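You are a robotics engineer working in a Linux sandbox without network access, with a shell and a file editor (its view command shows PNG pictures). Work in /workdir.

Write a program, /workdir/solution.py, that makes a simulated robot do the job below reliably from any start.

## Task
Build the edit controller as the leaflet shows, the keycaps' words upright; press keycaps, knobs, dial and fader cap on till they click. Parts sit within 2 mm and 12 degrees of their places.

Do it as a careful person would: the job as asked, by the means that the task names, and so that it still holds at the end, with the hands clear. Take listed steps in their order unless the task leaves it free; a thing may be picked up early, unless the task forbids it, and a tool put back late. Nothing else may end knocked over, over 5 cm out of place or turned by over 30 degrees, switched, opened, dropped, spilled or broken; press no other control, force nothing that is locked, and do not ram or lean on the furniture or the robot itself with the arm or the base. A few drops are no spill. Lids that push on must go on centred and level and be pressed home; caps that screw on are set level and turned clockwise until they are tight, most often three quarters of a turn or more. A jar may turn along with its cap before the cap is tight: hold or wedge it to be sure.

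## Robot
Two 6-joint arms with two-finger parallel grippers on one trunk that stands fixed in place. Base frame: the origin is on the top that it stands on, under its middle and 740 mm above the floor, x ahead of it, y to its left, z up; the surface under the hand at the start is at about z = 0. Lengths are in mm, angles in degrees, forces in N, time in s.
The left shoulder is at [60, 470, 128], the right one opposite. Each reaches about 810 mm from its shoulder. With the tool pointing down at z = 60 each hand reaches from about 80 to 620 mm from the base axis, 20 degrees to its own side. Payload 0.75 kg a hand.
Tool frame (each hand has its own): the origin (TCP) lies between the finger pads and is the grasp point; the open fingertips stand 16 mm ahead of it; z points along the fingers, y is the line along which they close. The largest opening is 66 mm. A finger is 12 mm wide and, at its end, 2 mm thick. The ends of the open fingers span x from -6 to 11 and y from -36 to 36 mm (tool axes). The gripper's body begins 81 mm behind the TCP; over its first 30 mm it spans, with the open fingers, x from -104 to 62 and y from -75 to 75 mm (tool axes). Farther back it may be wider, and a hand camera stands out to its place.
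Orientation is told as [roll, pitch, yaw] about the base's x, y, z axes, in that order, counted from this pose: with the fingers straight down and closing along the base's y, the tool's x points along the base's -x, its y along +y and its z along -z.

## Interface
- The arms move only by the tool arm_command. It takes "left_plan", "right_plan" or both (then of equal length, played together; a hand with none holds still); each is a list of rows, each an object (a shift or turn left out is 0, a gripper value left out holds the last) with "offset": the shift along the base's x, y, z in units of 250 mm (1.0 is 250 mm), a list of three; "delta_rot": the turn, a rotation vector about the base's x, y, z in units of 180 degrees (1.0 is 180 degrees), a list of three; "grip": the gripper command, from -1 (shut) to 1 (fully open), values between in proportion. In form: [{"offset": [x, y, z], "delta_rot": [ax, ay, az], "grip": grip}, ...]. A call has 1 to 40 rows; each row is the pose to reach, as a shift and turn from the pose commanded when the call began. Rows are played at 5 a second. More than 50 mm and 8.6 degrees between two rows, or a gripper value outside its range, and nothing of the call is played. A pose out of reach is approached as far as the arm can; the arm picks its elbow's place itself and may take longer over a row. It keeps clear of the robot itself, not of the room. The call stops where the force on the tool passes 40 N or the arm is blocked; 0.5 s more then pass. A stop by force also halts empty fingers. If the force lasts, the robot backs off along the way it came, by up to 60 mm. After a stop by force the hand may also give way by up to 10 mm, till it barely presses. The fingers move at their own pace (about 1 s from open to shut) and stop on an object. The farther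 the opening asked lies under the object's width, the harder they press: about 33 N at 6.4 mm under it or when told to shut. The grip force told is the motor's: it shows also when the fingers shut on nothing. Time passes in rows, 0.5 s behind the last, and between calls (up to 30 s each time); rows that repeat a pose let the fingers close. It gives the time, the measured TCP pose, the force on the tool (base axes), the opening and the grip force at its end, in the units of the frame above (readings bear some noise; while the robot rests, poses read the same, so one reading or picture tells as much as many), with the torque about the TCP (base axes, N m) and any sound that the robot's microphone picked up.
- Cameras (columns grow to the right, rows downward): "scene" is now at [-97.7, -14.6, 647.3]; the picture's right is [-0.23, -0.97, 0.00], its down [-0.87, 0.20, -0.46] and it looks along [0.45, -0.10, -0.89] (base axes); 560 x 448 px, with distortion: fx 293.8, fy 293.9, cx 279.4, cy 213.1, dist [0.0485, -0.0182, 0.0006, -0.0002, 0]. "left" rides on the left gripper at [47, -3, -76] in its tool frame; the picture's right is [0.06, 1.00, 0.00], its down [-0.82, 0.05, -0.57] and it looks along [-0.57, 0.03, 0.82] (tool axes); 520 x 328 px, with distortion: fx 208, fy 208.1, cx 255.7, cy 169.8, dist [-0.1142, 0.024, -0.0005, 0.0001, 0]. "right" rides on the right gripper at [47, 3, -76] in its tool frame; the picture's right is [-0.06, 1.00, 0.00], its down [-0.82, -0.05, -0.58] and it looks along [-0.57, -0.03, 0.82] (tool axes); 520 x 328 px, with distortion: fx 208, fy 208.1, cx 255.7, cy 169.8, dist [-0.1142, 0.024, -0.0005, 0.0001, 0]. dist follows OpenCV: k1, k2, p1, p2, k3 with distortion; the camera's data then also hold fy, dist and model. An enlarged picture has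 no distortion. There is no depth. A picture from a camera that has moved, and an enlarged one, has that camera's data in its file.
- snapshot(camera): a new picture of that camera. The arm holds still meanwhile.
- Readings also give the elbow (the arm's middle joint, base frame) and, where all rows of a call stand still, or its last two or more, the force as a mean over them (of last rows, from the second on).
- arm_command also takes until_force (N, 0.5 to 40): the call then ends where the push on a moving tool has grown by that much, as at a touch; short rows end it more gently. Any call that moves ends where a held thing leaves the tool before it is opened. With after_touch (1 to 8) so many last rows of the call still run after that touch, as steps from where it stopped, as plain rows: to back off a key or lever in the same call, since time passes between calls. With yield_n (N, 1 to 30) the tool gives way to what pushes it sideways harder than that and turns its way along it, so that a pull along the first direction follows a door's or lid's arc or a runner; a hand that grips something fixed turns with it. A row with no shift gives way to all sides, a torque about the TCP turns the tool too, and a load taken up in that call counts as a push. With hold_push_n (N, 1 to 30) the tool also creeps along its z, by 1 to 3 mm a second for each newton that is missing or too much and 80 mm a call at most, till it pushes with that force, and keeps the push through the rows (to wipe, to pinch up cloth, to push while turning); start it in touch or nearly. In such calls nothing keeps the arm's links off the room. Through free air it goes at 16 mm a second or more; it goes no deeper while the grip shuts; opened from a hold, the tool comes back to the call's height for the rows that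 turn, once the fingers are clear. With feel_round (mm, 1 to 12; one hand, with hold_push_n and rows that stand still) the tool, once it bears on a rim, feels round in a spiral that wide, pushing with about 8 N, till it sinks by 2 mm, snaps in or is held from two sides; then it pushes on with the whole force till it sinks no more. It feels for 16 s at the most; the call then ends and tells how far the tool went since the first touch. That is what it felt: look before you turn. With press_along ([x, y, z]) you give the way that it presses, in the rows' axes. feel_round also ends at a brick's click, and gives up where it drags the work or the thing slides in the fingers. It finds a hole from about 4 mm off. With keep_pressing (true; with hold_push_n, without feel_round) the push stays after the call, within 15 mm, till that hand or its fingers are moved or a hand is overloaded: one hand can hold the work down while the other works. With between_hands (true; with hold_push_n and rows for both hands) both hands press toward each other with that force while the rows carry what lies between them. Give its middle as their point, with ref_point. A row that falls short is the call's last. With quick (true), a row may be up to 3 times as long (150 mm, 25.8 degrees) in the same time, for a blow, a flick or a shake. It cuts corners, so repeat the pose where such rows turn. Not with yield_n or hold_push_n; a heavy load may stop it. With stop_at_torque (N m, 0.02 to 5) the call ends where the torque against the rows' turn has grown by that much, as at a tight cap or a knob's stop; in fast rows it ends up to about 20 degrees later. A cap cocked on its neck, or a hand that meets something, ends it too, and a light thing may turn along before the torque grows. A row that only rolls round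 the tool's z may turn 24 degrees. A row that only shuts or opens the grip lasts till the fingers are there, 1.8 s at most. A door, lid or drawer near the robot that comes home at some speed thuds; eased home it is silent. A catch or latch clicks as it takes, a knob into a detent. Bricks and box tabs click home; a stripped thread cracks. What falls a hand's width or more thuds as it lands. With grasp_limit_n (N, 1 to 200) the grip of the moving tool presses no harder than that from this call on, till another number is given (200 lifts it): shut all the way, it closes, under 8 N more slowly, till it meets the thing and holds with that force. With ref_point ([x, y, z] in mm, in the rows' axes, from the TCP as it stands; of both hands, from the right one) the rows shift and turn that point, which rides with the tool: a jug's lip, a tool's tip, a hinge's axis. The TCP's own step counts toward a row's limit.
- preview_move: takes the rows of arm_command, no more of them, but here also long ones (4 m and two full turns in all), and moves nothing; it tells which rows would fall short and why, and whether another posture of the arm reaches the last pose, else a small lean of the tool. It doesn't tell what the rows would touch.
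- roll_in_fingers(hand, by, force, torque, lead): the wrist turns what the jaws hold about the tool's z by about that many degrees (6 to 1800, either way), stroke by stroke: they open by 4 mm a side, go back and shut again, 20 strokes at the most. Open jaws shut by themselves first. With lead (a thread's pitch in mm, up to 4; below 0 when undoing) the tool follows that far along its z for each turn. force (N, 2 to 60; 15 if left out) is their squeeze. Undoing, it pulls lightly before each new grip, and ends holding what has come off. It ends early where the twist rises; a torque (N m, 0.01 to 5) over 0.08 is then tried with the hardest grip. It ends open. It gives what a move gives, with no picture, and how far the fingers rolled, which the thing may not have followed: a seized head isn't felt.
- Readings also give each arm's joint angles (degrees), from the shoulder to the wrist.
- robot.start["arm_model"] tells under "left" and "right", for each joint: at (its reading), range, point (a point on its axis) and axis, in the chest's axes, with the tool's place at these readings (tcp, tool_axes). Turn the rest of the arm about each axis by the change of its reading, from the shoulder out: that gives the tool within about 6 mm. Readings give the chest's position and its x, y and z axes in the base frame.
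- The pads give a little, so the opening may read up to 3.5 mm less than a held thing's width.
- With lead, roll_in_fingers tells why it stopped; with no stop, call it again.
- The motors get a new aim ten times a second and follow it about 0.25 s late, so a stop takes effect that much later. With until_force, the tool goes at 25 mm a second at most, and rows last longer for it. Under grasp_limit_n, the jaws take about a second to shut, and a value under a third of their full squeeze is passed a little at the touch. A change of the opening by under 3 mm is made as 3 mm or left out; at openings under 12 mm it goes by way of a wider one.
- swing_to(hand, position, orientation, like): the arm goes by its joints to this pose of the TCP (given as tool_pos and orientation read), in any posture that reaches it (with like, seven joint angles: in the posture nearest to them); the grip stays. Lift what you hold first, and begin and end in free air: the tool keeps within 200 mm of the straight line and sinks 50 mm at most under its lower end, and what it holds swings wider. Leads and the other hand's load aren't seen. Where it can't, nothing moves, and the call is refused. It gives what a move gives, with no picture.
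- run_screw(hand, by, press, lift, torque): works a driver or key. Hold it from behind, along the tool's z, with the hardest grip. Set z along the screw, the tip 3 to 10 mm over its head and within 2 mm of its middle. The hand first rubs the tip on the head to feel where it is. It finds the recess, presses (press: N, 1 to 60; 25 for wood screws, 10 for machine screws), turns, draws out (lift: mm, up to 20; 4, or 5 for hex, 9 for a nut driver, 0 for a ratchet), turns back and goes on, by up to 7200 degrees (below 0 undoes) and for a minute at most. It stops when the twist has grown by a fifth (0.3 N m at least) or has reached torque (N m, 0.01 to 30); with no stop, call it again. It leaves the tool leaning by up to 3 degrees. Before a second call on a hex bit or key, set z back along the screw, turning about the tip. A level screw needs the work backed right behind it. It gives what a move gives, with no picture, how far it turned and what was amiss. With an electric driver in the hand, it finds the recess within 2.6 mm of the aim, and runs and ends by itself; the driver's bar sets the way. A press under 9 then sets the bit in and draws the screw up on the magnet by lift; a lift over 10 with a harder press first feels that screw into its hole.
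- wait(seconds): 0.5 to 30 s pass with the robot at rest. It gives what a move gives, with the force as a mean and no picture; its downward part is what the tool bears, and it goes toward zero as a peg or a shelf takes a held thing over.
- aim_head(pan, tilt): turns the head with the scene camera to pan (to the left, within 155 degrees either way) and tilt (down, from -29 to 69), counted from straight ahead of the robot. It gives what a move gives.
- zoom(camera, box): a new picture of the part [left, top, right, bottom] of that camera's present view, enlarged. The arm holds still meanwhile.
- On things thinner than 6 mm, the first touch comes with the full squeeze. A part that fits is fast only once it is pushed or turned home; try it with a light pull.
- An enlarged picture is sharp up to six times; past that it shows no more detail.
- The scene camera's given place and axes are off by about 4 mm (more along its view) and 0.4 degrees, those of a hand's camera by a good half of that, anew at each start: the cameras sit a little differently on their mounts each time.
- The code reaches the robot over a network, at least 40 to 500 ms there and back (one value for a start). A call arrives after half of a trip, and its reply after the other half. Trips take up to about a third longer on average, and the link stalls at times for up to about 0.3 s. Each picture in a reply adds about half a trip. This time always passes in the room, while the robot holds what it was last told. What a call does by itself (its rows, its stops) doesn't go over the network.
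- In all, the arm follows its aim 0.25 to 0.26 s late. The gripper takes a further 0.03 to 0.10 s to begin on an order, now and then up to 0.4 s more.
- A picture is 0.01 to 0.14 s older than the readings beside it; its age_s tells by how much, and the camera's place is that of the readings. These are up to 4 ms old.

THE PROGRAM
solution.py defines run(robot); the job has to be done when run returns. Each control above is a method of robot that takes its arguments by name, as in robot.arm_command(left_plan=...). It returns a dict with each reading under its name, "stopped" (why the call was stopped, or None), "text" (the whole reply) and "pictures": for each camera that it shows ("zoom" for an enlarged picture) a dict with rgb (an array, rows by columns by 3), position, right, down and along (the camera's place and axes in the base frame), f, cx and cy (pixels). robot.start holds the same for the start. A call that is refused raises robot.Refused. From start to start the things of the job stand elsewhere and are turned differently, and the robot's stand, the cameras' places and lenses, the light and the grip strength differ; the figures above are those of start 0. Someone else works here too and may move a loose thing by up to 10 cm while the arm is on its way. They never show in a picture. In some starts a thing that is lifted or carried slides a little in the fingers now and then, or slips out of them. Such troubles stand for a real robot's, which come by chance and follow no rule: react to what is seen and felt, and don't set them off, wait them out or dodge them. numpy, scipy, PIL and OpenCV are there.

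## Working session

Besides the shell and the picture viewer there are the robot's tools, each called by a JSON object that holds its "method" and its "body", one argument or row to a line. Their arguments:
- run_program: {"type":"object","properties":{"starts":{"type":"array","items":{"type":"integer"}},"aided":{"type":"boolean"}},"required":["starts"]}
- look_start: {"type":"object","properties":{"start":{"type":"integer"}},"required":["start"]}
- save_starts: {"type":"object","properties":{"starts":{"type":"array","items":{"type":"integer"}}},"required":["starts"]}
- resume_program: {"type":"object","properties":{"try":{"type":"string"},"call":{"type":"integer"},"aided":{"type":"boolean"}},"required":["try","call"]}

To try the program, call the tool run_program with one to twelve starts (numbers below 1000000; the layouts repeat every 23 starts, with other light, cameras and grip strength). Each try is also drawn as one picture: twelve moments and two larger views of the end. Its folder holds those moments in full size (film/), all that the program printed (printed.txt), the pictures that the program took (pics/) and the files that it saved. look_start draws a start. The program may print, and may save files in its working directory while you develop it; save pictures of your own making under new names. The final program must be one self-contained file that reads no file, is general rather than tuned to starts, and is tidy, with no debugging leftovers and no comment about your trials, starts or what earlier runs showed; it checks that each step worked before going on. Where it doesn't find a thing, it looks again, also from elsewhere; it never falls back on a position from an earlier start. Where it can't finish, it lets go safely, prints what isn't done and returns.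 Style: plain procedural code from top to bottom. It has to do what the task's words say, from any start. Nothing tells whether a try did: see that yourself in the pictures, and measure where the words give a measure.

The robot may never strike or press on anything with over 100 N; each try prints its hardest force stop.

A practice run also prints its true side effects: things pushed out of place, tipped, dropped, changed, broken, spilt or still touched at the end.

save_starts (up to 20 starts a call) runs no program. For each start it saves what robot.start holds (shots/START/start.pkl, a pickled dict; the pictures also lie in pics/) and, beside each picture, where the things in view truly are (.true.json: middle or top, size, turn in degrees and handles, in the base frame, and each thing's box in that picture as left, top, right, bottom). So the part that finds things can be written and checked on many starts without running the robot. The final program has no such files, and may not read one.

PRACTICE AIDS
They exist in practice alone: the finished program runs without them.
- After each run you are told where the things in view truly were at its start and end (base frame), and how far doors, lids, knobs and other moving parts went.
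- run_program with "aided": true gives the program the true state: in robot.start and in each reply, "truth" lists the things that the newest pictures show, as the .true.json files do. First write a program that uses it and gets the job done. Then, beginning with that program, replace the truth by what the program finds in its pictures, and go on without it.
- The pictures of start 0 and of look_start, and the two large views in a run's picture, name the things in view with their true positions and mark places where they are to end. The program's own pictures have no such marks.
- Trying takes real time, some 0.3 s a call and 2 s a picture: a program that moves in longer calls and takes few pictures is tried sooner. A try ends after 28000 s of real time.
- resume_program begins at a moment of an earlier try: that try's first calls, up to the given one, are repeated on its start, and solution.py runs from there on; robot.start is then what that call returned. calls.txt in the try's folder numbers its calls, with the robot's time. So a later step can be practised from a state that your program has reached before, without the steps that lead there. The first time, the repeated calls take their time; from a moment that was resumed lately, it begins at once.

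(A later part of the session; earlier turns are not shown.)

```bash
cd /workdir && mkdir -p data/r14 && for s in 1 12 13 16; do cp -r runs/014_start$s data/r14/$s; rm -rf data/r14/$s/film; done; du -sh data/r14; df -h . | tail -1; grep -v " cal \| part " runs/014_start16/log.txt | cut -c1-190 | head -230
```

```text
243M	data/r14
/dev/vda        252G  2.5G   79G   4% /
20 9s survey 0.95 [273.8 -53.5 43.2  0.1  0.1 -90. ] [289. -53. 15.  0.  0. -0.]
34 42s calibrated left 7 [0.7 0.8 1.1 0.7 0.6 0.5 0.5] [0.1 0.2 -0. -0.4 0.2 -0.9 -0.1 -1. -0.6 -0.  0.1 0.1 -0.9 -3.1 2.6 0.1 -0.1 0.1]
51 67s calibrated right 8 [0.8 0.8 1. 1. 0.6 1.2 0.7 0.7] [0.5 -0.1 0.2 -1.5 -0.3 0.7 -0.3 -0.6 -2.5 0.1 -0. -0. -0.7 -2.4 0.8 -0. -0.  0.1]
51 67s MOVE switch left 0.84 [238.6 188.  42.2] 0.00 34.00 None
54 73s see switch 0.86 [-1.2 1.  2.4 0.1 0.  0.1]
56 76s closed in [0. -0.4 -0.5] [0.4 0.6 1.7]
57 77s shut 16.80 18.00
60 81s hold switch 0.73 [-1.2 0. -0.4 0.1 -0.5 -0.1]
61 81s case 0.91 [-0.1 -0.5 0.7 -0.1 -0.1 -0. ]
62 86s set on switch 0 [1. -2.3 7.9 -0.7 -0.6 -0.4] [-0.2 -1.4 12.3] ["left joints allow a turn about the tool's z of: [140.0, -200.0]"]
64 87s hold switch 0.73 [-0.1 0.  0.2 -0.2 0. -0.2]
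65 87s case 0.89 [-0.5 -0.4 -0.1 -0. -0.1 0. ]
66 91s set on switch 1 [0.1 0.3 4.6 -0.6 -0.4 -0.4] [0.3 -3.8 2.9] ["left joints allow a turn about the tool's z of: [140.0, -200.0]"]
67 92s press 8 [-0.4 0.5 0.5 -0.6 -0.3 -0.2] [2.9 -4.3 8.5] ["left joints allow a turn about the tool's z of: [140.0, -200.0]"]
69 93s hold switch 0.72 [-0. -0. -0.1 0.1 -0.3 -0. ]
70 93s case 0.90 [-0.7 -0.7 0.1 -0. -0.1 -0.1]
70 93s seated [-0.1 0.3 0.4 -0.8 -0.2 -0.1]
73 97s case 0.91 [-0.4 -0.5 0.2 -0.1 -0.2 -0.1]
74 97s after switch 0.84 [-0.  0.2 0.5 0.2 0.2 -0.3]
74 97s MOVE switch left 0.87 [196.1 243.7 42.1] 0.00 34.00 None
76 100s see switch 0.84 [-1.1 1.1 2.4 0.2 0.2 0.1]
78 103s closed in [-0.1 0.5 -0.4] [-0.4 -0.3 2.3]
79 104s shut 16.80 18.00
82 108s hold switch 0.76 [-0.3 0. -0.1 0.1 -0.4 -0.2]
83 108s case 0.88 [-0.6 -0.5 1.5 -0.1 -0.1 -0.1]
84 113s set on switch 0 [-0.1 0.  2.2 -0.1 -0.1 -0.3] [1. -2.  2.7] ["left joints allow a turn about the tool's z of: [140.0, -200.0]"]
85 114s press 8 [-0.1 0.3 -0.7 -0.1 -0.1 -0.2] [0.1 1.1 6.9] ["left joints allow a turn about the tool's z of: [140.0, -200.0]"]
87 115s hold switch 0.72 [-0.  0.  0. -0.1 -0.2 -0. ]
88 115s case 0.88 [-0.5 -0.4 0.4 -0.1 -0.1 -0. ]
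88 115s seated [-0.2 0.3 0.3 -0.3 -0.2 -0.1]
91 119s case 0.91 [-0.6 -0.2 0.3 -0.1 -0.1 -0.1]
92 119s after switch 0.81 [-0.3 0.5 0.4 0.2 0.1 0. ]
92 119s MOVE switch left 1.16 [289.6 249.8 42.1] 0.00 34.00 None
94 122s see switch 0.84 [-1.9 -0.9 2.3 -0.1 0.1 -0. ]
96 125s closed in [-0.4 0.5 -0.3] [0.8 -0.3 1.1]
97 126s shut 16.80 18.00
100 131s hold switch 0.66 [-0.4 -0. -0.6 0. -0.  0. ]
101 131s case 0.87 [-0.7 -0.4 1.1 0.1 -0.1 0.1]
102 135s set on switch 0 [0. -0.  0.3 0.2 0.1 -0.4] [-0.3 -0.9 1.4] ["left joints allow a turn about the tool's z of: [140.0, -200.0]"]
103 136s press 8 [0.2 -0.1 -0.5 0.2 0. -0.1] [-0.3 1.8 7.2] ["left joints allow a turn about the tool's z of: [140.0, -200.0]"]
105 137s hold switch 0.72 [-0.  0. -0. -0.2 -0.3 -0.2]
106 137s case 0.87 [-0.5 -0.3 0.5 0.2 -0.2 0.2]
106 137s seated [0.1 -0.1 0.2 0.4 -0.2 0.1]
109 141s case 0.88 [-0.7 -0.2 0.4 0.2 -0.1 0.1]
110 141s after switch 0.82 [-0. -0.1 0.4 -0.3 0.  0.1]
110 141s MOVE switch left 0.87 [249.6 243.7 42.1] -0.00 34.00 None
112 144s see switch 0.85 [-1.6 0.4 2.3 0.2 0.  0.5]
114 147s closed in [0. -0.7 -0.4] [-0.4 0.9 1.2]
115 148s shut 16.80 18.00
118 152s hold switch 0.70 [0.2 0. -0.8 0.2 -0.1 -0.2]
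119 152s case 0.89 [-0.4 -0.6 0.5 -0.1 -0.1 -0.1]
120 157s set on switch 0 [0.1 -2.1 8.3 -0.8 -0.5 -0.3] [-1.4 1.4 8.4] ["left joints allow a turn about the tool's z of: [150.0, -200.0]"]
122 158s hold switch 0.71 [-0.  0. -0. -0.2 -0.2 -0.1]
123 158s case 0.87 [-0.8 -0.4 -0.3 0.1 -0.1 -0. ]
124 163s set on switch 1 [-0.3 0.2 4.6 -0.5 -0.5 -0.4] [0.6 -2.1 1.9] ["left joints allow a turn about the tool's z of: [150.0, -200.0]"]
125 164s press 8 [-0.4 0.2 1.3 -0.4 -0.3 -0.2] [1.9 -3.2 9.3] ["left joints allow a turn about the tool's z of: [150.0, -200.0]"]
127 165s hold switch 0.71 [-0.  0.  0.1 0.1 0.1 0. ]
128 165s case 0.86 [-0.5 -0.6 0.5 -0.1 -0.1 -0.1]
128 165s seated [-0.2 0.4 0.4 -0.3 -0.3 -0.2]
131 168s case 0.86 [-0.4 -0.  0.1 -0. -0.1 0.1]
132 168s after switch 0.82 [-0.4 0.6 0.2 0.1 0.1 -0.2]
132 168s MOVE switch left 0.90 [321.1 99.2 42.1] -0.00 34.00 None
134 171s see switch 0.85 [-0.3 1.5 2.9 0. -0.2 0.2]
136 174s closed in [-0.4 -1.1 -0. ] [1.3 -0.7 1.8]
137 175s shut 16.80 18.00
140 178s hold switch 0.74 [0.  0. -0.1 0.2 -0.4 -0.3]
141 178s case 0.79 [-0.8 -0.9 0.9 0.2 -0.2 -0.2]
142 183s set on switch 0 [-2.3 -1.  8.2 -0.5 0.7 -0.3] [1.3 -2.9 11.7] ["left joints allow a turn about the tool's z of: [150.0, -190.0]"]
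144 184s hold switch 0.70 [-0.  0.  0.1 0.1 0.1 -0.1]
145 184s case 0.80 [-0.7 -0.6 0.5 0.1 -0.2 -0.2]
146 188s set on switch 1 [-0.  0.5 6.9 -0.4 0.9 -0.2] [-0.8 0.9 5.2] ["left joints allow a turn about the tool's z of: [150.0, -190.0]"]
148 190s hold switch 0.71 [0.  0. -0.1 -0.2 -0.1 -0.1]
149 190s case 0.79 [-0.9 -0.6 -0.  0.2 -0.2 -0.2]
150 194s set on switch 2 [0.1 0.  5.5 -0.6 0.8 -0.3] [0.8 -2.7 2.2] ["left joints allow a turn about the tool's z of: [150.0, -200.0]"]
151 195s press 8 [-0.2 0.2 1.1 -0.4 0.7 -0. ] [1.8 -4.8 9.1] ["left joints allow a turn about the tool's z of: [150.0, -190.0]"]
153 196s hold switch 0.67 [-0.1 -0.  0.2 0.2 -0.  0.1]
154 196s case 0.73 [-0.7 -0.9 0.4 0.1 -0.2 -0.2]
154 196s seated [-0. -0.  0.3 -0.3 0.7 -0.1]
157 200s case 0.79 [-0.6 -0.5 0.1 0.1 -0.1 -0.1]
158 200s after switch 0.81 [0.4 0.4 0.6 0.8 -0.3 -0.5]
158 200s MOVE switch left 0.97 [268. 103.8 42. ] 0.00 34.00 None
160 203s see switch 0.83 [-0.5 1.2 2.2 0.1 -0.3 -0.2]
162 205s closed in [-0.3 -0.5 -0.3] [1. -0.8 0.7]
163 207s shut 16.80 18.00
166 210s hold switch 0.72 [0.1 0. -0.2 -0. -0.7 -0.2]
167 210s case 0.82 [-0.9 -0.3 0.7 0.3 -0.3 0. ]
168 215s set on switch 0 [-0.1 0.1 1.3 -0.1 0.1 -0.2] [0.1 -2.6 2.4] ["left joints allow a turn about the tool's z of: [150.0, -190.0]"]
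169 216s press 8 [-0.2 0.3 0.3 -0.1 0.2 -0. ] [-0.4 -0.5 9. ] ["left joints allow a turn about the tool's z of: [150.0, -190.0]"]
171 217s hold switch 0.71 [-0.  0.  0.  0. -0.1 -0.1]
172 217s case 0.81 [-0.7 -0.5 0.4 0.2 -0.2 -0. ]
172 217s seated [-0.  0.1 0.4 -0.2 0.3 0.1]
175 222s case 0.84 [-0.5 -0.2 0.1 0.1 -0.3 0. ]
176 222s after switch 0.81 [0.2 0.2 0.3 0.1 -0.2 0.1]
176 222s MOVE IN keycap right 3.50 [271.8 -303.2  36.1] 0.00 40.00 None
180 230s see IN keycap 0.69 [-0.3 0.2 -0.2 -0.1 0.2 -0. ]
180 230s locate 1 0.77 [-0.3  0.2  -0.1  -0.1  -0.1 -180. ]
182 233s closed in [-0.4 -0.2 -0.6] [0.6 0.6 1.7]
183 235s shut 23.10 24.00
186 239s hold IN keycap 0.85 [1.3 0.1 -1.9 0.1 -0.2 -0.2]
187 239s case 0.81 [0.3 -0.2 1.2 0.1 -0.3 -0. ]
188 244s set on IN keycap 0 [-0.8 1.1 2.3 0.1 0.3 -0. ] [3.4 5.5 8.7] ["right joints allow a turn about the tool's z of: [20.0, -330.0]"]
189 245s SOUND ['heard: snap'] ['heard']
189 245s press 8 [-0.4 0.7 1.3 0.1 0.4 -0. ] [-0.9 -4.3 9.5] ["right joints allow a turn about the tool's z of: [20.0, -330.0]", 'heard: snap']
190 246s press 12 [-0.4 0.6 1.2 0.1 0.3 -0. ] [2.5 6.3 16.2] ["right joints allow a turn about the tool's z of: [20.0, -330.0]"]
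191 247s press 16 [-0.3 0.5 1.1 0.1 0.4 -0. ] [-0.2 -0.7 19.5] ["right joints allow a turn about the tool's z of: [20.0, -330.0]"]
192 248s press 20 [-0.1 0.5 1.1 0.1 0.2 0.1] [-2.8 -4.8 20.7] ["right joints allow a turn about the tool's z of: [20.0, -330.0]"]
193 250s press 25 [-0.1 0.5 0.9 0.  0.2 0.1] [0.6 1.3 28.8] ["right joints allow a turn about the tool's z of: [20.0, -330.0]"]
194 251s press 30 [-0.2 0.5 0.8 0.1 0.2 0.1] [4.3 8.3 37.9] ["right joints allow a turn about the tool's z of: [20.0, -330.0]"]
195 252s STOP right stopped in row 3 (right hand): the force on the tool passed its limit at 43 N (the readings are from after the stop); the commanded pose is now the measured one [299.8 41
195 252s press 35 [-0.1 0.4 1.1 0.1 0.3 0.1] [-1.2 -2.3 1.5] ["right joints allow a turn about the tool's z of: [20.0, -330.0]", 'stopped in row 3 (right hand): the force on the tool passed 
197 253s hold IN keycap 0.87 [-0.  0.1 -0.4 0.  0.1 -0.1]
198 253s case 0.79 [-0.2 0.2 1.2 0.2 -0.3 0.1]
198 253s seated [0.4 0.3 1.4 -0.1 -0.  0.1]
201 256s case 0.81 [-0.1 0.2 1.  0.1 -0.3 0.1]
202 256s after IN keycap 0.92 [0.5 0.1 1.3 -0.  0.1 -0.1]
202 256s MOVE MARK keycap right 1.47 [193.6 -261.1  36.1] 0.00 40.00 None
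206 263s see MARK keycap 0.99 [-0.1 -0.1 2.3 -0.  0.1 -0.1]
208 266s closed in [-0.6 -0.5 -0.2] [-0.1 1.8 1.3]
209 267s shut 23.10 24.00
212 273s hold MARK keycap 0.98 [-0.9 0.1 0.2 0. -0.2 0.1]
213 273s case 0.80 [-0.5 -0.  1.5 0.2 -0.1 0. ]
214 277s set on MARK keycap 0 [0.5 0.  1.7 -0.2 0.1 -0.2] [2. 2.2 5.5] ["right joints allow a turn about the tool's z of: [20.0, -320.0]"]
215 278s press 8 [0.4 0.1 1.6 -0.1 0.1 -0.1] [-1.6 -2.  9. ] ["right joints allow a turn about the tool's z of: [20.0, -320.0]"]
216 280s press 12 [0.6 0.2 1.4 0.  0. -0. ] [-1.5 -2.7 13.6] ["right joints allow a turn about the tool's z of: [20.0, -320.0]"]
217 281s press 16 [0.7 0.1 1.2 0.1 0.1 -0. ] [0.9 2.3 20.1] ["right joints allow a turn about the tool's z of: [20.0, -320.0]"]
218 282s SOUND ['heard: snap'] ['heard']
218 282s press 20 [0.6 0.1 0.3 0.1 0.1 -0. ] [-0.1 0.9 21.8] ["right joints allow a turn about the tool's z of: [20.0, -320.0]", 'heard: snap']
219 283s press 25 [0.6 0.1 0.2 0.  0.1 -0. ] [1.7 3.3 28.6] ["right joints allow a turn about the tool's z of: [20.0, -320.0]"]
220 284s press 30 [0.6 0.1 -0.1 0.  0.1 -0. ] [-1. -1.4 30.8] ["right joints allow a turn about the tool's z of: [20.0, -320.0]"]
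221 286s press 35 [0.6 -0. -0.2 0.1 0.1 -0. ] [2.4 6.6 39.5] ["right joints allow a turn about the tool's z of: [20.0, -320.0]"]
223 287s hold MARK keycap 0.97 [0. -0. -0.4 0.2 0.4 -0.2]
224 287s case 0.75 [-0.4 0.1 1.3 0.1 -0.1 -0.1]
224 287s seated [0.1 -0.1 1.2 0.  0.4 0.3]
227 291s case 0.80 [-0.4 0.3 1.2 0.1 -0.2 0. ]
228 291s after MARK keycap 0.99 [0.5 -0.  0.7 0.  0.3 0.3]
228 291s MOVE OUT keycap right 1.78 [275.8 -345.3  36. ] 0.00 40.00 None
230 294s see OUT keycap 0.99 [0.8 0.4 1.5 0. -0.  0.1]
232 297s closed in [-0.3 -0.1 0.4] [1.4 1.3 0.9]
233 298s shut 23.10 24.00
237 307s hold OUT keycap 0.95 [0.6 0.1 -0.3 0.  1.8 0.1]
238 307s case 0.83 [0.3 -0.2 1.2 0.1 -0.1 -0.1]
239 312s set on OUT keycap 0 [0.1 -0.3 2.4 -0.  0.3 -0.1] [1. 1.6 4.1] ["right joints allow a turn about the tool's z of: [200.0, -140.0]"]
240 313s press 8 [0.2 -0.  1.6 -0.  0.3 -0.1] [-1.3 -0.8 8.9] ["right joints allow a turn about the tool's z of: [200.0, -140.0]"]
241 314s SOUND ['heard: snap'] ['heard']
241 314s press 12 [0.  0.1 1.1 -0.  0.1 -0.1] [0.4 1.5 14.1] ["right joints allow a turn about the tool's z of: [200.0, -140.0]", 'heard: snap']
242 315s press 16 [-0.  0.  1. -0.1 -0. -0.1] [-1.1 -1.3 18.2] ["right joints allow a turn about the tool's z of: [200.0, -140.0]"]
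243 316s press 20 [0.1 -0.  1.  0.1 0.3 -0.1] [1.5 5.2 23.4] ["right joints allow a turn about the tool's z of: [200.0, -140.0]"]
244 318s press 25 [-0. -0.  0.9 0.1 0.3 -0.1] [1.6 1.8 26.3] ["right joints allow a turn about the tool's z of: [200.0, -140.0]"]
245 319s press 30 [-0. -0.  0.8 0.1 0.3 -0.1] [0.8 2. 30.4] ["right joints allow a turn about the tool's z of: [200.0, -140.0]"]
246 320s press 35 [-0.1 -0.  0.7 0.1 0.3 -0.1] [2.1 5.9 35.3] ["right joints allow a turn about the tool's z of: [200.0, -140.0]"]
248 321s hold OUT keycap 0.94 [0.1 0. -0.3 -0.2 0.4 -0.1]
249 321s case 0.77 [-0.1 0.1 1.4 0.2 0.8 0. ]
249 321s seated [0.6 -0.4 0.5 -0.2 -1.2 -0.1]
252 325s case 0.83 [-0.2 0.  0.8 0.  0.1 -0. ]
253 325s after OUT keycap 0.99 [0.3 -0.2 1.1 -0.2 -0.1 -0.2]
253 325s MOVE BACK keycap right 0.73 [218.1 -360.2  36.1] -0.00 40.00 None
255 329s see BACK keycap 0.96 [-1.  0.1 1.3 -0.  0.1 -0.1]
257 332s closed in [0.4 0.3 0.2] [-0.3 -0.3 1.6]
258 333s shut 23.40 24.00
261 338s hold BACK keycap 0.92 [0.1 0.1 -1.1 0.2 -0. -0.2]
262 338s case 0.74 [0.  0.2 1.2 0.4 -0.5 -0.1]
263 342s set on BACK keycap 0 [0.3 -0.1 3.1 -0.  0.2 0. ] [1.2 2. 6.3] ["right joints allow a turn about the tool's z of: [100.0, -240.0]"]
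264 343s press 8 [0.1 -0.1 3. -0.  0.3 0. ] [-0.8 -0.6 10.5] ["right joints allow a turn about the tool's z of: [100.0, -240.0]"]
265 345s press 12 [0. -0.  2.8 -0.  0.3 0. ] [1.3 2.3 16.3] ["right joints allow a turn about the tool's z of: [100.0, -240.0]"]
266 346s press 16 [-0.1 0.1 2.6 0.1 0.4 0. ] [1.2 2.4 20.7] ["right joints allow a turn about the tool's z of: [100.0, -240.0]"]
267 347s press 20 [0.3 0.3 2.6 0.1 0.3 0. ] [-0.8 -0.1 22.6] ["right joints allow a turn about the tool's z of: [100.0, -240.0]"]
268 348s SOUND ['heard: snap'] ['heard']
268 348s press 25 [-0.1 0.  1.5 0.1 0.2 0.1] [1.3 2.8 30.8] ["right joints allow a turn about the tool's z of: [100.0, -240.0]", 'heard: snap']
269 349s press 30 [0. 0. 1.4 0.1 0.2 0.1] [3.2 8. 38.5] ["right joints allow a turn about the tool's z of: [100.0, -240.0]"]
270 351s STOP right stopped in row 3 (right hand): the force on the tool passed its limit at 42 N (the readings are from after the stop); the commanded pose is now the measured one [252.3 46
270 351s press 35 [0.2 0. 1.6 0.1 0.2 0.1] [-1.4 -1.8 0.4] ["right joints allow a turn about the tool's z of: [100.0, -240.0]", 'stopped in row 3 (right hand): the force on the tool passed i
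272 352s hold BACK keycap 0.92 [-0.1 0. -0.2 -0.3 -0.1 0. ]
273 352s case 0.72 [-0.1 0.2 1.1 0.3 -0.3 -0. ]
273 352s seated [0. 0.3 1.5 0.2 0.3 0. ]
276 356s case 0.75 [0.2 0.3 0.8 0.4 -0.5 -0.2]
277 356s after BACK keycap 0.92 [0.1 0.  2. -0.1 0.4 -0.1]
277 356s MOVE STOP keycap right 0.10 [271.8 -235.  36.1] -0.00 40.00 None
281 361s see STOP keycap 1.00 [-0.1 -0.3 2.4 -0. -0. -0. ]
283 364s closed in [0.7 -1. -0.4] [0.6 0.5 1.6]
284 365s shut 23.10 24.00
287 369s hold STOP keycap 0.83 [-1.  0.1 -0.4 0.1 -0.8 -0.1]
288 369s case 0.78 [0.4 -0.4 2.3 0.3 -0. -0.3]
289 374s set on STOP keycap 0 [-0.1 -1.2 2.1 -0.1 0. -0.2] [1.1 0.4 2.6] ["right joints allow a turn about the tool's z of: [190.0, -150.0]"]
290 375s press 8 [-0.4 -0.3 1.4 0.1 0.2 -0.2] [1.  3.8 12.4] ["right joints allow a turn about the tool's z of: [190.0, -150.0]"]
291 376s press 12 [0.1 -0.5 1.3 0.1 0.2 -0. ] [-0.4 -2. 12.6] ["right joints allow a turn about the tool's z of: [190.0, -150.0]"]
292 378s press 16 [0.4 -0.4 0.8 0.1 0.1 -0. ] [0.6 3.8 19.6] ["right joints allow a turn about the tool's z of: [190.0, -150.0]"]
293 379s SOUND ['heard: snap'] ['heard']
293 379s press 20 [0.4 -0.1 -0.  0.1 0.  0.1] [-1. -3.1 20. ] ["right joints allow a turn about the tool's z of: [190.0, -150.0]", 'heard: snap']
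294 380s press 25 [0.3 -0.1 -0.2 0.1 0.  0.1] [2.2 4.7 30.4] ["right joints allow a turn about the tool's z of: [190.0, -150.0]"]
295 381s press 30 [0.5 -0.1 -0.3 0.1 0.  0.1] [-0.7 0.7 31.8] ["right joints allow a turn about the tool's z of: [190.0, -150.0]"]
296 382s press 35 [0.6 -0.2 -0.4 0.1 -0.1 0.1] [-1.3 -1. 35.3] ["right joints allow a turn about the tool's z of: [190.0, -150.0]"]
298 383s hold STOP keycap 0.99 [-0. -0. -0. -0.1 0.3 -0. ]
299 383s case 0.75 [0.4 -0.3 2.2 -0.1 -0.2 -0.4]
299 383s seated [0.7 -0.4 0.4 0.3 -0.2 0.1]
302 387s case 0.83 [0.1 0.1 0.9 -0.3 -0.3 -0.2]
303 387s after STOP keycap 0.89 [0.9 -0.5 1.9 0.4 -0.2 0.3]
303 387s MOVE PLAY keycap right 1.46 [189.4 -312.6  36.1] 0.00 40.00 None
305 392s see PLAY keycap 0.99 [0.5 0.1 1.8 0. 0. 0.1]
307 394s closed in [0.7 -0.1 -0.3] [-0.1 0.  1.1]
308 396s shut 23.10 24.00
311 401s hold PLAY keycap 0.96 [-0.4 0.1 -0. -0.1 -0.4 -0. ]
312 401s case 0.86 [0.4 0.1 1.3 -0.4 -0.1 -0. ]
313 406s set on PLAY keycap 0 [-0.3 -0.  2.1 0.  0. -0.2] [0.7 0.8 3.5] ["right joints allow a turn about the tool's z of: [190.0, -150.0]"]
314 407s press 8 [-0.6 0.1 1.7 0.1 0.3 -0.2] [1.2 3.3 12.7] ["right joints allow a turn about the tool's z of: [190.0, -150.0]"]
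315 408s press 12 [-0.6 0.1 1.6 0.1 0.3 -0.2] [1.5 3.6 15.1] ["right joints allow a turn about the tool's z of: [190.0, -150.0]"]
316 409s press 16 [-0.2 0.2 1.6 0.2 0.2 -0.2] [1.  3.9 17.6] ["right joints allow a turn about the tool's z of: [190.0, -150.0]"]
317 410s press 20 [-0.  0.1 1.4 0.2 0.4 -0.1] [1.9 3.7 23.8] ["right joints allow a turn about the tool's z of: [190.0, -150.0]"]
318 412s SOUND ['heard: snap'] ['heard']
318 412s press 25 [0.3 -0.1 1.2 0.2 0.3 -0.1] [1.  1.8 23.6] ["right joints allow a turn about the tool's z of: [190.0, -150.0]", 'heard: snap']
319 413s press 30 [0.1 0.1 0.7 0.2 0.3 -0.1] [1.6 3.6 35.1] ["right joints allow a turn about the tool's z of: [190.0, -150.0]"]
320 414s STOP right stopped in row 3 (right hand): the force on the tool passed its limit at 40 N (the readings are from after the stop); the commanded pose is now the measured one [248.3 -2
320 414s press 35 [0.1 0.2 0.5 0.2 0.3 -0.1] [0.7 2.1 2.7] ["right joints allow a turn about the tool's z of: [190.0, -150.0]", 'stopped in row 3 (right hand): the force on the tool passed i
322 415s hold PLAY keycap 0.94 [-0.  0. -0.3 -0.2 -1.4 -0. ]
323 415s case 0.85 [0.  0.5 0.6 -0.1 0.1 0. ]
323 415s seated [0.4 -0.4 1.5 -0.3 1.5 -0.2]
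326 419s case 0.86 [0.3 0.3 0.6 -0.3 -0.  0. ]
327 419s after PLAY keycap 0.99 [0.3 -0.4 1.  0.1 0.1 -0.1]
327 419s MOVE fader cap left 0.09 [198.4 123.6 37. ] 0.00 40.00 [130. -5.  0.]
332 427s see fader cap 0.88 [-0.7 0.5 1.2 0.5 0.  0.4]
334 430s closed in [-0.  1.9 -0.1] [-1. -0.9 1.8]
335 431s shut 23.40 24.00
340 438s set down [-3.4 -2.2 1. ] [-1.2 2.1 14.5]
343 442s see fader cap 0.90 [0.4 -0.9 1.6 0.2 0.1 -0.5]
343 442s MOVE fader cap right 0.17 [126.6 -4.1 23.6] 0.00 40.00 None
347 450s see fader cap 0.94 [0.5 -0.5 0.3 -0.4 0.  0. ]
349 453s closed in [0.6 -0.1 -0. ] [0.3 0.6 1.4]
350 455s shut 23.40 24.00
353 460s hold fader cap 0.94 [-0.6 0.1 -0.2 -0.  0.5 -0.2]
354 460s case 0.77 [-0.3 -0.1 1.6 -0.2 0.3 0. ]
355 465s set on fader cap 0 [0.  0.  4.3 0.1 0.3 -0.3] [0.5 0.9 2.3] ["right joints allow a turn about the tool's z of: [110.0, -230.0]"]
```

View /workdir/runs/014_start16/film.png

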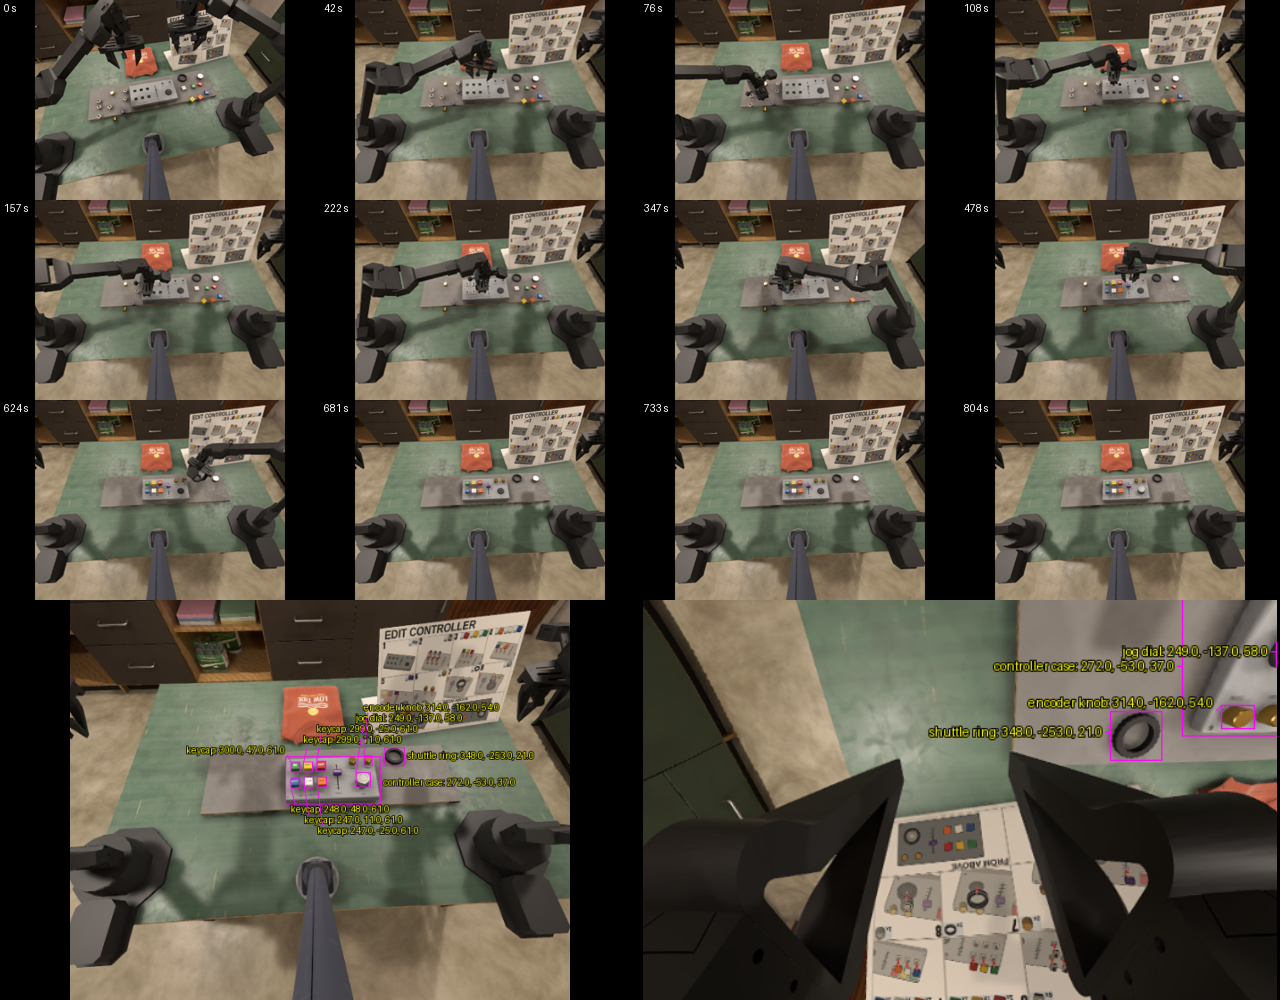

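```bash
cd /workdir && cat > lg.sh <<'E'
#!/bin/bash
# lg.sh run start from to [drop-regex]
awk -v a=$3 -v b=$4 '$1>=a && $1<=b' runs/$1_start$2/log.txt | grep -v " cal \| part ${5:+\|$5}" | sed -E 's/\["(left|right) joints allow[^"]*",? ?/[/; s/\[\]$//; s/-0\. /0 /g; s/0\. /0 /g; s/ +/ /g' | cut -c1-150
E
chmod +x lg.sh; ./lg.sh 014 16 355 999 " case \| SOUND\| hold " | head -120
```

```text
355 465s set on fader cap 0 [0 0 4.3 0.1 0.3 -0.3] [0.5 0.9 2.3] 
356 466s press 8 [0.4 0.1 0.1 0.1 0 -0.1] [0.1 0.8 6.6] 
357 467s press 12 [0.4 0.1 0 0.1 0 -0.1] [-0.4 0.7 10.4] 
358 468s press 16 [0.4 0.1 -0.1 0.1 0 -0.1] [-0.2 -0.6 15.1] 
359 469s press 20 [0.4 0.1 -0.3 0.1 0 -0.1] [1.5 2.3 20.4] 
360 470s press 25 [0.1 0.3 -1.4 0.2 0.3 -0.1] [2.8 3.6 26.7] ['heard: snap']
361 472s press 30 [0.2 0.3 -1.4 0.2 0.2 -0.2] [2.8 3.9 30.8] 
362 473s press 35 [0.2 0.3 -1.4 0.2 0.2 0 ] [2.1 1. 32.9] 
365 474s seated [0.1 0.5 -1.5 0.1 0 -0.1]
369 478s after fader cap 0.96 [0 0.1 -0.9 -0.3 -0.1 -0.1]
369 478s MOVE knob left 0.10 [325.7 173.8 37.5] 0.00 36.50 [130 -5. 0.]
373 485s see knob 0.71 [-1.7 -0.1 0.4 0.2 0.2 -1.4]
375 488s closed in [-0.3 0.9 -0.3] [0.6 -1.4 2.9]
376 489s shut 19.80 20.50
381 497s set down [-1.9 -1.6 0.6] [-0.4 1.9 13.1]
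384 501s see knob 0.71 [0.7 -0.6 0.9 0.5 0.1 2.1]
384 501s MOVE knob right 0.09 [129.8 -3.7 23.4] 0.00 36.50 None
388 509s see knob 0.71 [0.5 0.1 0.7 -0.4 0.1 -2. ]
390 512s closed in [0.3 0.2 -0.3] [0.1 1.1 2.2]
391 513s shut 19.90 20.50
396 521s set on knob 0 [0 1.4 9.8 0.7 -0.1 0 ] [0.5 -0.4 8.7] 
400 527s set on knob 1 [-0.1 -0.5 5.8 0.5 0 0.1] [2.1 2. 2.5] 
401 528s press 8 [0.2 -0.4 1.3 0.3 -0.1 0.2] [2.4 1.7 10.6] 
402 529s press 12 [0.2 -0.4 1.2 0.3 -0.1 0.2] [3. 2.7 12.8] 
403 530s press 16 [0 -0.2 0.2 0.3 -0.1 0.2] [2. 3.7 16.4] ['heard: snap']
404 532s press 20 [-0.1 -0.2 0.2 0.3 -0.1 0.2] [2.1 1.4 18. ] 
405 533s press 25 [0.2 -0.3 -0.3 0.4 -0.1 0.2] [3.5 3.5 22.9] 
406 534s press 30 [0.3 -1.3 -5.4 -0.2 -0.1 0.2] [3.3 3.8 24.3] 
407 535s press 35 [0.1 -1.9 -6.7 -0.3 0 0.1] [6.7 8.3 30.7] 
410 536s seated [-0.2 0 0.2 -0.4 -0.2 0.8]
414 540s after knob 0.68 [0.1 0 0.2 0 0.1 0.5]
414 540s inspect knob left 1.89
418 547s see knob 0.76 [0.1 -2.7 2.3 -0.4 -0.3 0.7]
418 547s locate 1 0.75 [0 -0.6 16.6 179.9 0 1.9]
418 547s MOVE knob left 6.58 [155.2 173.5 22.1] 35.00 36.50 [130 40 0.]
421 555s see knob 0.72 [-0.3 1.1 -0.9 1.2 0 0.2]
423 558s closed in [0.3 0 -0.3] [-0.9 -0.2 1.8]
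424 559s shut 19.90 20.50
430 572s set down [-2.3 -4.6 1.7] [-1.6 6.5 14.2]
433 576s see knob 0.87 [0.3 -1.5 1.7 -0.5 0 -3.4]
433 576s MOVE knob right 0.13 [127.4 40 24.2] -0.00 36.50 None
437 585s see knob 0.72 [-0.2 1.4 0.1 0.1 -0.5 -2. ]
441 590s closed in [-1.9 0.1 -2.8] [-1.1 1.1 0.3]
442 591s shut 19.90 20.50
447 600s set on knob 0 [-1.1 -1. 9.8 -0.4 0.7 -0.3] [0.8 -0.4 8.1] 
451 605s set on knob 1 [0.2 0.4 7.4 -0.2 0.6 -0.4] [1.2 0.9 2.4] 
452 607s press 8 [-0.1 0.5 1.7 -0.1 0.4 0 ] [-0.3 -0.4 7.7] 
453 608s press 12 [-0.1 0.5 1.7 -0.1 0.4 0 ] [1.1 2.7 13.8] 
454 609s press 16 [-0.2 0.5 1.5 -0.1 0.5 0 ] [1.9 3.8 17. ] 
455 610s press 20 [-0.2 0.5 1.4 -0.1 0.5 0 ] [4.2 2. 21.5] 
456 611s press 25 [0.2 0.4 0.6 -0.1 0.4 0 ] [3.3 2.2 22.4] 
457 612s press 30 [0.7 1. -3.5 0.1 0.2 0 ] [5.5 6. 22.3] 
458 614s press 35 [1.6 1.2 -5.2 0.1 -0.1 0 ] [7.3 7.8 26.9] 
461 615s seated [2.7 2.1 0.8 -0.5 -1.4 -2.5]
465 618s after knob 0.69 [0 0.2 0.5 -0.3 0.4 -0.8]
465 618s MOVE shuttle ring right 0.15 [347.4 -251.4 35.3] -0.00 66 None
467 622s see shuttle ring 0.74 [-1.4 1.2 1.1 -0.2 -0.1 1.4]
469 625s closed in [-0.7 -0.8 0 ] [0.4 0 2.4]
470 627s shut 33.40 57.60
487 636s survey 0.95 [272. -54.8 43.1 0.1 0.1 -90.9] [289. -53. 15. 0 0 -0.]
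487 636s MOVE shuttle ring right 0.13 [346.2 -252.1 35.3] -0.00 66 None
489 644s see shuttle ring 0.73 [-1.1 1.5 1.1 -0.1 0 -0.2]
491 647s closed in [0.1 0.7 -0.6] [0.7 1.1 1.1]
492 649s shut 33.20 57.60
509 658s survey 0.95 [271.9 -54.8 43.1 0.1 0.1 -90.9] [289. -53. 15. 0 0 -0.]
509 658s MOVE shuttle ring right 0.13 [345.3 -253.1 35.3] 0.00 66 None
511 667s see shuttle ring 0.73 [-1.3 1.1 1.3 -0.1 0 -0.7]
513 669s closed in [0.1 -0.1 0.3] [0.2 0 1.3]
514 672s shut 33.30 57.60
531 681s survey 0.95 [272. -54.8 43.1 0.1 0.1 -90.9] [289. -53. 15. 0 0 -0.]
531 681s MOVE shuttle ring right 0.11 [349.8 -259.8 35.3] 0.00 66 None
533 687s see shuttle ring 0.75 [-0.4 1. 1.3 -0.5 -0.5 3.1]
535 690s closed in [1. -0.5 0.3] [0 1.1 1.4]
536 691s shut 33.30 57.60
553 698s survey 0.95 [271.9 -54.8 43.1 0.1 0.1 -90.9] [289. -53. 15. 0 0 -0.]
553 698s MOVE shuttle ring right 0.11 [349.9 -259.5 35.3] 0.00 66 None
555 704s see shuttle ring 0.74 [-0.5 1.2 1.5 -0.6 -0.5 2.6]
557 707s closed in [0.7 0.5 0.2] [1.8 0 1.9]
558 709s shut 33.50 57.60
575 715s survey 0.95 [272. -54.8 43.1 0.1 0.1 -90.9] [289. -53. 15. 0 0 -0.]
575 715s MOVE shuttle ring right 0.11 [349.4 -259.5 35.3] 0.00 66 None
577 721s see shuttle ring 0.74 [-0.6 1. 1.3 -0.5 -0.5 2.8]
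581 725s closed in [0.2 0.6 -2.4] [1.2 -0.4 0.2]
582 727s shut 33.50 57.60
599 733s survey 0.95 [272. -54.8 43.1 0.1 0.1 -90.9] [289. -53. 15. 0 0 -0.]
599 733s MOVE shuttle ring right 0.11 [349.7 -259.2 35.3] 0.00 66 None
601 739s see shuttle ring 0.75 [-0.5 1. 1.5 -0.6 -0.5 2.7]
605 743s closed in [0 1.7 -1.9] [-2.1 -1.9 0.4]
606 745s shut 33.40 57.60
623 751s survey 0.95 [272. -54.8 43.1 0.1 0.1 -90.9] [289. -53. 15. 0 0 -0.]
623 751s MOVE shuttle ring right 0.12 [350.2 -260.7 35.3] 0.00 66 None
625 757s see shuttle ring 0.76 [-0.6 0.9 1.2 -0.5 -0.5 0.5]
629 761s closed in [0.2 0.8 -0.7] [-3.1 -3.5 1.4]
630 763s shut 33.20 57.60
647 769s survey 0.95 [272. -54.8 43.1 0.1 0.1 -90.9] [289. -53. 15. 0 0 -0.]
647 769s MOVE jog dial right 0.01 [334. -360.3 41.9] -0.00 52.00 None
649 775s see jog dial 0.83 [-0.1 1.4 0.5 -0.1 0.3 2. ]
651 778s closed in [0.1 0.3 0 ] [0.1 -0.1 1.9]
652 779s shut 34.80 36.00
657 788s set on jog dial 0 [-0.6 0.5 6.1 0.2 -0.2 -0.3] [1.6 0.5 1.2] 
658 789s press 8 [-0.4 0.4 0 0.3 -0.3 -0.2] [1. 2.3 4.6] 
659 790s press 12 [-0.4 0.4 -0.2 0.2 -0.2 -0.1] [1. 1.6 7.3] 
660 791s press 16 [-0.4 0.4 -0.3 0.2 -0.2 -0.1] [2. 4. 12.8] 
661 792s press 20 [-0.5 0.3 -0.4 0.2 -0.2 -0.1] [1.8 5.1 16.7] 
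662 794s press 25 [-0.5 0.3 -0.5 0.2 -0.2 -0.1] [2.2 4.2 21.1] 
663 795s press 30 [-0.1 0.8 -1.8 0.2 -0.2 0 ] [3.8 5.8 23.9] ['heard: snap']
664 796s press 35 [-1.7 -0.6 -8.3 -0.3 0.5 -0.1] [4.4 7.6 22.4] 
667 797s seated [0.1 0.2 -0.2 -0.2 0 0.5]
671 801s after jog dial 0.93 [-0.1 0.2 -0.6 -0.5 0.2 2.3]
672 804s END 16
```

```bash
cd /workdir && grep " part " runs/014_start12/log.txt | head -18 | cut -c1-80; ./lg.sh 014 12 0 999 " case \| SOUND\| hold \|press\|seated\|after\|closed" | sed -n '30,125p'
```

```text
20 10s part PLAY keycap 1.09 [212.1 -293.2  15. ] 0.01 True
20 10s part STOP keycap 1.09 [270.1 -233.  15.1] 0.01 True
20 10s part MARK keycap 1.09 [222.9 -213.  15. ] 0.02 True
20 10s part BACK keycap 1.08 [191.1 -336.3  15.1] 0.04 True
20 10s part OUT keycap 1.07 [290.4 -365.1  15. ] 0.05 True
20 10s part IN keycap 0.92 [291.3 -317.  15.1] 0.07 True
20 10s part switch 0.89 [289.5 187.3 15.1] 0.09 True
20 10s part jog dial 0.89 [339.6 -338.2  14.9] 0.05 True
20 10s part knob 0.88 [337.7 148.2 15. ] 0.03 True
20 10s part switch 0.88 [211.1 198.1 15.1] 0.01 True
20 10s part knob 0.87 [266.3 146.  15. ] 0.12 True
20 10s part switch 0.85 [222.2 158.9 15.1] 0.18 True
20 10s part fader cap 0.85 [266.2 252.5 15. ] 0.23 True
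20 10s part shuttle ring 0.83 [331.7 -258.2  14.8] 0.83 True
20 10s part switch 0.79 [222.1 271.5 15.2] 0.33 True
20 10s part switch 0.75 [167.3 -47.  9. ] 89.98 True
20 10s part switch 0.68 [164.4 177.  9.1] 89.94 True
167 256s part PLAY keycap 1.09 [212.1 -293.2  15. ] 0.02 True
170 293s see switch 0.82 [-0.5 4.3 -2.8 2.2 1.4 -0.2]
170 293s locate 2 0.38 [-4.2 42.5 -41.1 0 0 0 ]
170 293s MOVE switch left 5.92 [150.3 -43.3 25.6] -45.00 34.00 [115. 100 0.]
176 311s see switch 0.74 [0.1 -2.2 5.8 -1.4 -1.6 0 ]
180 316s shut 33.90 18.00
197 324s survey 0.94 [271.1 -47.6 43.1 0.2 0.2 -89.8] [286.3 -46.8 15. 0 0 0.1]
197 324s inspect switch right 2.11
200 361s see switch 0.82 [-0.6 4.5 -3.1 2.2 1.8 0 ]
200 361s locate 2 0.44 [-0.9 17.6 6.6 53.9 -41.5 83.2]
200 361s MOVE switch left 5.92 [150.6 -43.4 25.8] -45.00 34.00 [115. 100 0.]
206 379s see switch 0.74 [0.5 -2.6 4.6 -2.1 -2.1 0 ]
210 384s shut 33.90 18.00
227 392s survey 0.94 [271.2 -47.6 43.1 0.2 0.2 -89.8] [286.3 -46.8 15. 0 0 0.1]
227 392s inspect switch right 2.12
230 430s see switch 0.82 [0.3 3.7 -2. 1.9 1.2 -0.1]
230 430s locate 2 0.41 [-0.4 17.2 7.1 53.5 -41.1 84.4]
230 430s MOVE switch left 5.88 [149.4 -43.9 25.1] -45.00 34.00 [115. 100 0.]
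236 448s see switch 0.73 [-0.7 -2. 4.4 -1.9 -2.1 0.4]
240 453s shut 33.90 18.00
257 461s survey 0.94 [271.2 -47.6 43.1 0.2 0.2 -89.8] [286.3 -46.8 15. 0 0 0.1]
257 461s inspect switch right 2.12
260 499s see switch 0.83 [-1.1 4.5 -1.7 2. 0.8 -0.1]
260 499s locate 2 0.39 [-1.8 17.5 7.9 54.2 -40.1 84.6]
260 499s MOVE switch left 5.89 [149.4 -42.3 25.8] -45.00 34.00 [115. 100 0.]
266 516s see switch 0.72 [0.7 -3.3 3.7 -1.7 -1.7 0.2]
270 522s shut 33.90 18.00
287 530s survey 0.94 [271.2 -47.6 43.1 0.2 0.2 -89.8] [286.3 -46.8 15. 0 0 0.1]
287 530s inspect switch right 2.12
290 567s see switch 0.82 [-0.3 4.6 -3. 2. 1. -0.2]
290 567s locate 1 0.39 [-0.9 16.8 7.2 54.1 -39. 84.5]
290 567s MOVE switch left 5.88 [150.5 -43.5 25.9] -45.00 34.00 [115. 100 0.]
296 583s see switch 0.75 [0.1 -2.8 5.1 -1.8 -1.1 0 ]
300 588s shut 33.90 18.00
317 596s survey 0.94 [271.2 -47.6 43.1 0.2 0.2 -89.8] [286.3 -46.8 15. 0 0 0.1]
317 596s inspect switch right 2.11
320 632s see switch 0.82 [-0.5 4.2 -2.7 2.1 1.1 0 ]
320 632s locate 2 0.39 [-0.9 17. 7.1 52.3 -42.3 83.7]
320 632s MOVE switch left 5.90 [150.3 -43.2 25.5] -45.00 34.00 [115. 100 0.]
326 649s see switch 0.74 [0.6 -2.8 4.7 -2.1 -1.5 -0.1]
330 654s shut 33.90 18.00
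347 663s survey 0.94 [271.2 -47.6 43.1 0.2 0.2 -89.8] [286.3 -46.8 15. 0 0 0.1]
347 663s inspect switch right 2.11
350 699s see switch 0.84 [0 3.8 -2.8 2.2 1.4 0 ]
350 699s locate 2 0.42 [-0.8 17.5 6.1 55. -40.4 84.3]
350 699s MOVE switch left 5.92 [150.3 -43.8 25. ] -45.00 34.00 [115. 100 0.]
356 716s see switch 0.71 [0.1 -2.3 5.4 -2.2 -2.1 0.1]
360 721s shut 33.90 18.00
377 730s survey 0.94 [271.2 -47.6 43.1 0.1 0.2 -89.8] [286.3 -46.8 15. 0 0 0.1]
377 730s MOVE IN keycap right 0.17 [289.4 -313.5 36.1] 0.00 40.00 [130 25. 0.]
379 763s see IN keycap 0.62 [1.9 0.8 -0.6 -0.1 0.5 -0.8]
379 763s locate 1 0.73 [2. 0.8 -0.3 0 0.1 0 ]
382 768s shut 23.40 24.00
385 775s set down [0.5 1.2 -0.9] [0.3 1.3 1.7]
388 778s see IN keycap 0.89 [-0.2 -2. 1.5 0 0.1 0.4]
388 778s MOVE IN keycap left 0.18 [133.9 23.6 22.5] 0.00 40.00 None
392 787s see IN keycap 0.74 [-0.7 1.5 -0.4 -0.1 0.1 -0.5]
396 792s shut 38.70 24.00
413 800s survey 0.94 [271.2 -47.6 43.1 0.2 0.2 -89.8] [286.3 -46.8 15. 0 0 0.1]
413 800s MOVE IN keycap left 0.18 [133.7 24.8 20.9] -0.00 40.00 None
415 833s see IN keycap 0.80 [-0.6 0.5 1.4 0 0.1 -2. ]
419 838s shut 39.70 24.00
436 846s survey 0.94 [271.2 -47.6 43.1 0.1 0.2 -89.8] [286.3 -46.8 15. 0 0 0.1]
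436 846s MOVE IN keycap left 0.18 [133.7 24.8 20.9] 0.00 40.00 None
438 878s see IN keycap 0.87 [-0.4 0.5 1.7 0 0 -1.9]
442 883s shut 39.70 24.00
459 891s survey 0.94 [271.2 -47.6 43.1 0.1 0.2 -89.8] [286.3 -46.8 15. 0 0 0.1]
459 891s MOVE IN keycap left 0.18 [133.7 24.8 20.9] 0.00 40.00 None
461 922s see IN keycap 0.82 [-0.2 -0.1 2. 0.1 0.1 -1.7]
465 927s shut 39.70 24.00
482 935s survey 0.94 [271.2 -47.6 43.1 0.2 0.2 -89.8] [286.3 -46.8 15. 0 0 0.1]
482 935s MOVE IN keycap left 0.18 [133.7 24.8 20.9] 0.00 40.00 None
484 967s see IN keycap 0.78 [-0.4 0.6 1.4 0 0.1 -2. ]
488 972s shut 39.70 24.00
505 980s survey 0.94 [271.2 -47.6 43.1 0.2 0.2 -89.8] [286.3 -46.8 15. 0 0 0.1]
505 980s MOVE IN keycap left 0.18 [133.7 24.8 20.9] 0.00 40.00 None
507 1012s see IN keycap 0.80 [-0.4 0.6 1.5 0.1 0.1 -2.1]
511 1017s shut 39.70 24.00
528 1025s survey 0.94 [271.2 -47.6 43.1 0.2 0.2 -89.8] [286.3 -46.8 15. 0 0 0.1]
528 1025s MOVE IN keycap left 0.18 [133.6 24.8 20.9] 0.00 40.00 None
530 1057s see IN keycap 0.78 [0.2 1.1 0.9 0 0 -2. ]
534 1062s shut 39.70 24.00
551 1070s survey 0.94 [271.2 -47.6 43.1 0.1 0.2 -89.8] [286.3 -46.8 15. 0 0 0.1]
551 1070s MOVE MARK keycap right 0.36 [222.5 -209. 36. ] -0.00 40.00 None
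553 1102s see MARK keycap 0.98 [1.2 0.2 2.2 0 0 0.1]
556 1106s shut 23.40 24.00
561 1116s set on MARK keycap 0 [-1.8 0.3 6.9 0.2 0.7 -0.2] [0.7 0 9.9] 
565 1122s set on MARK keycap 1 [0 0.4 3. 0.2 0.3 -0.1] [3.3 4.2 9.2] 
```

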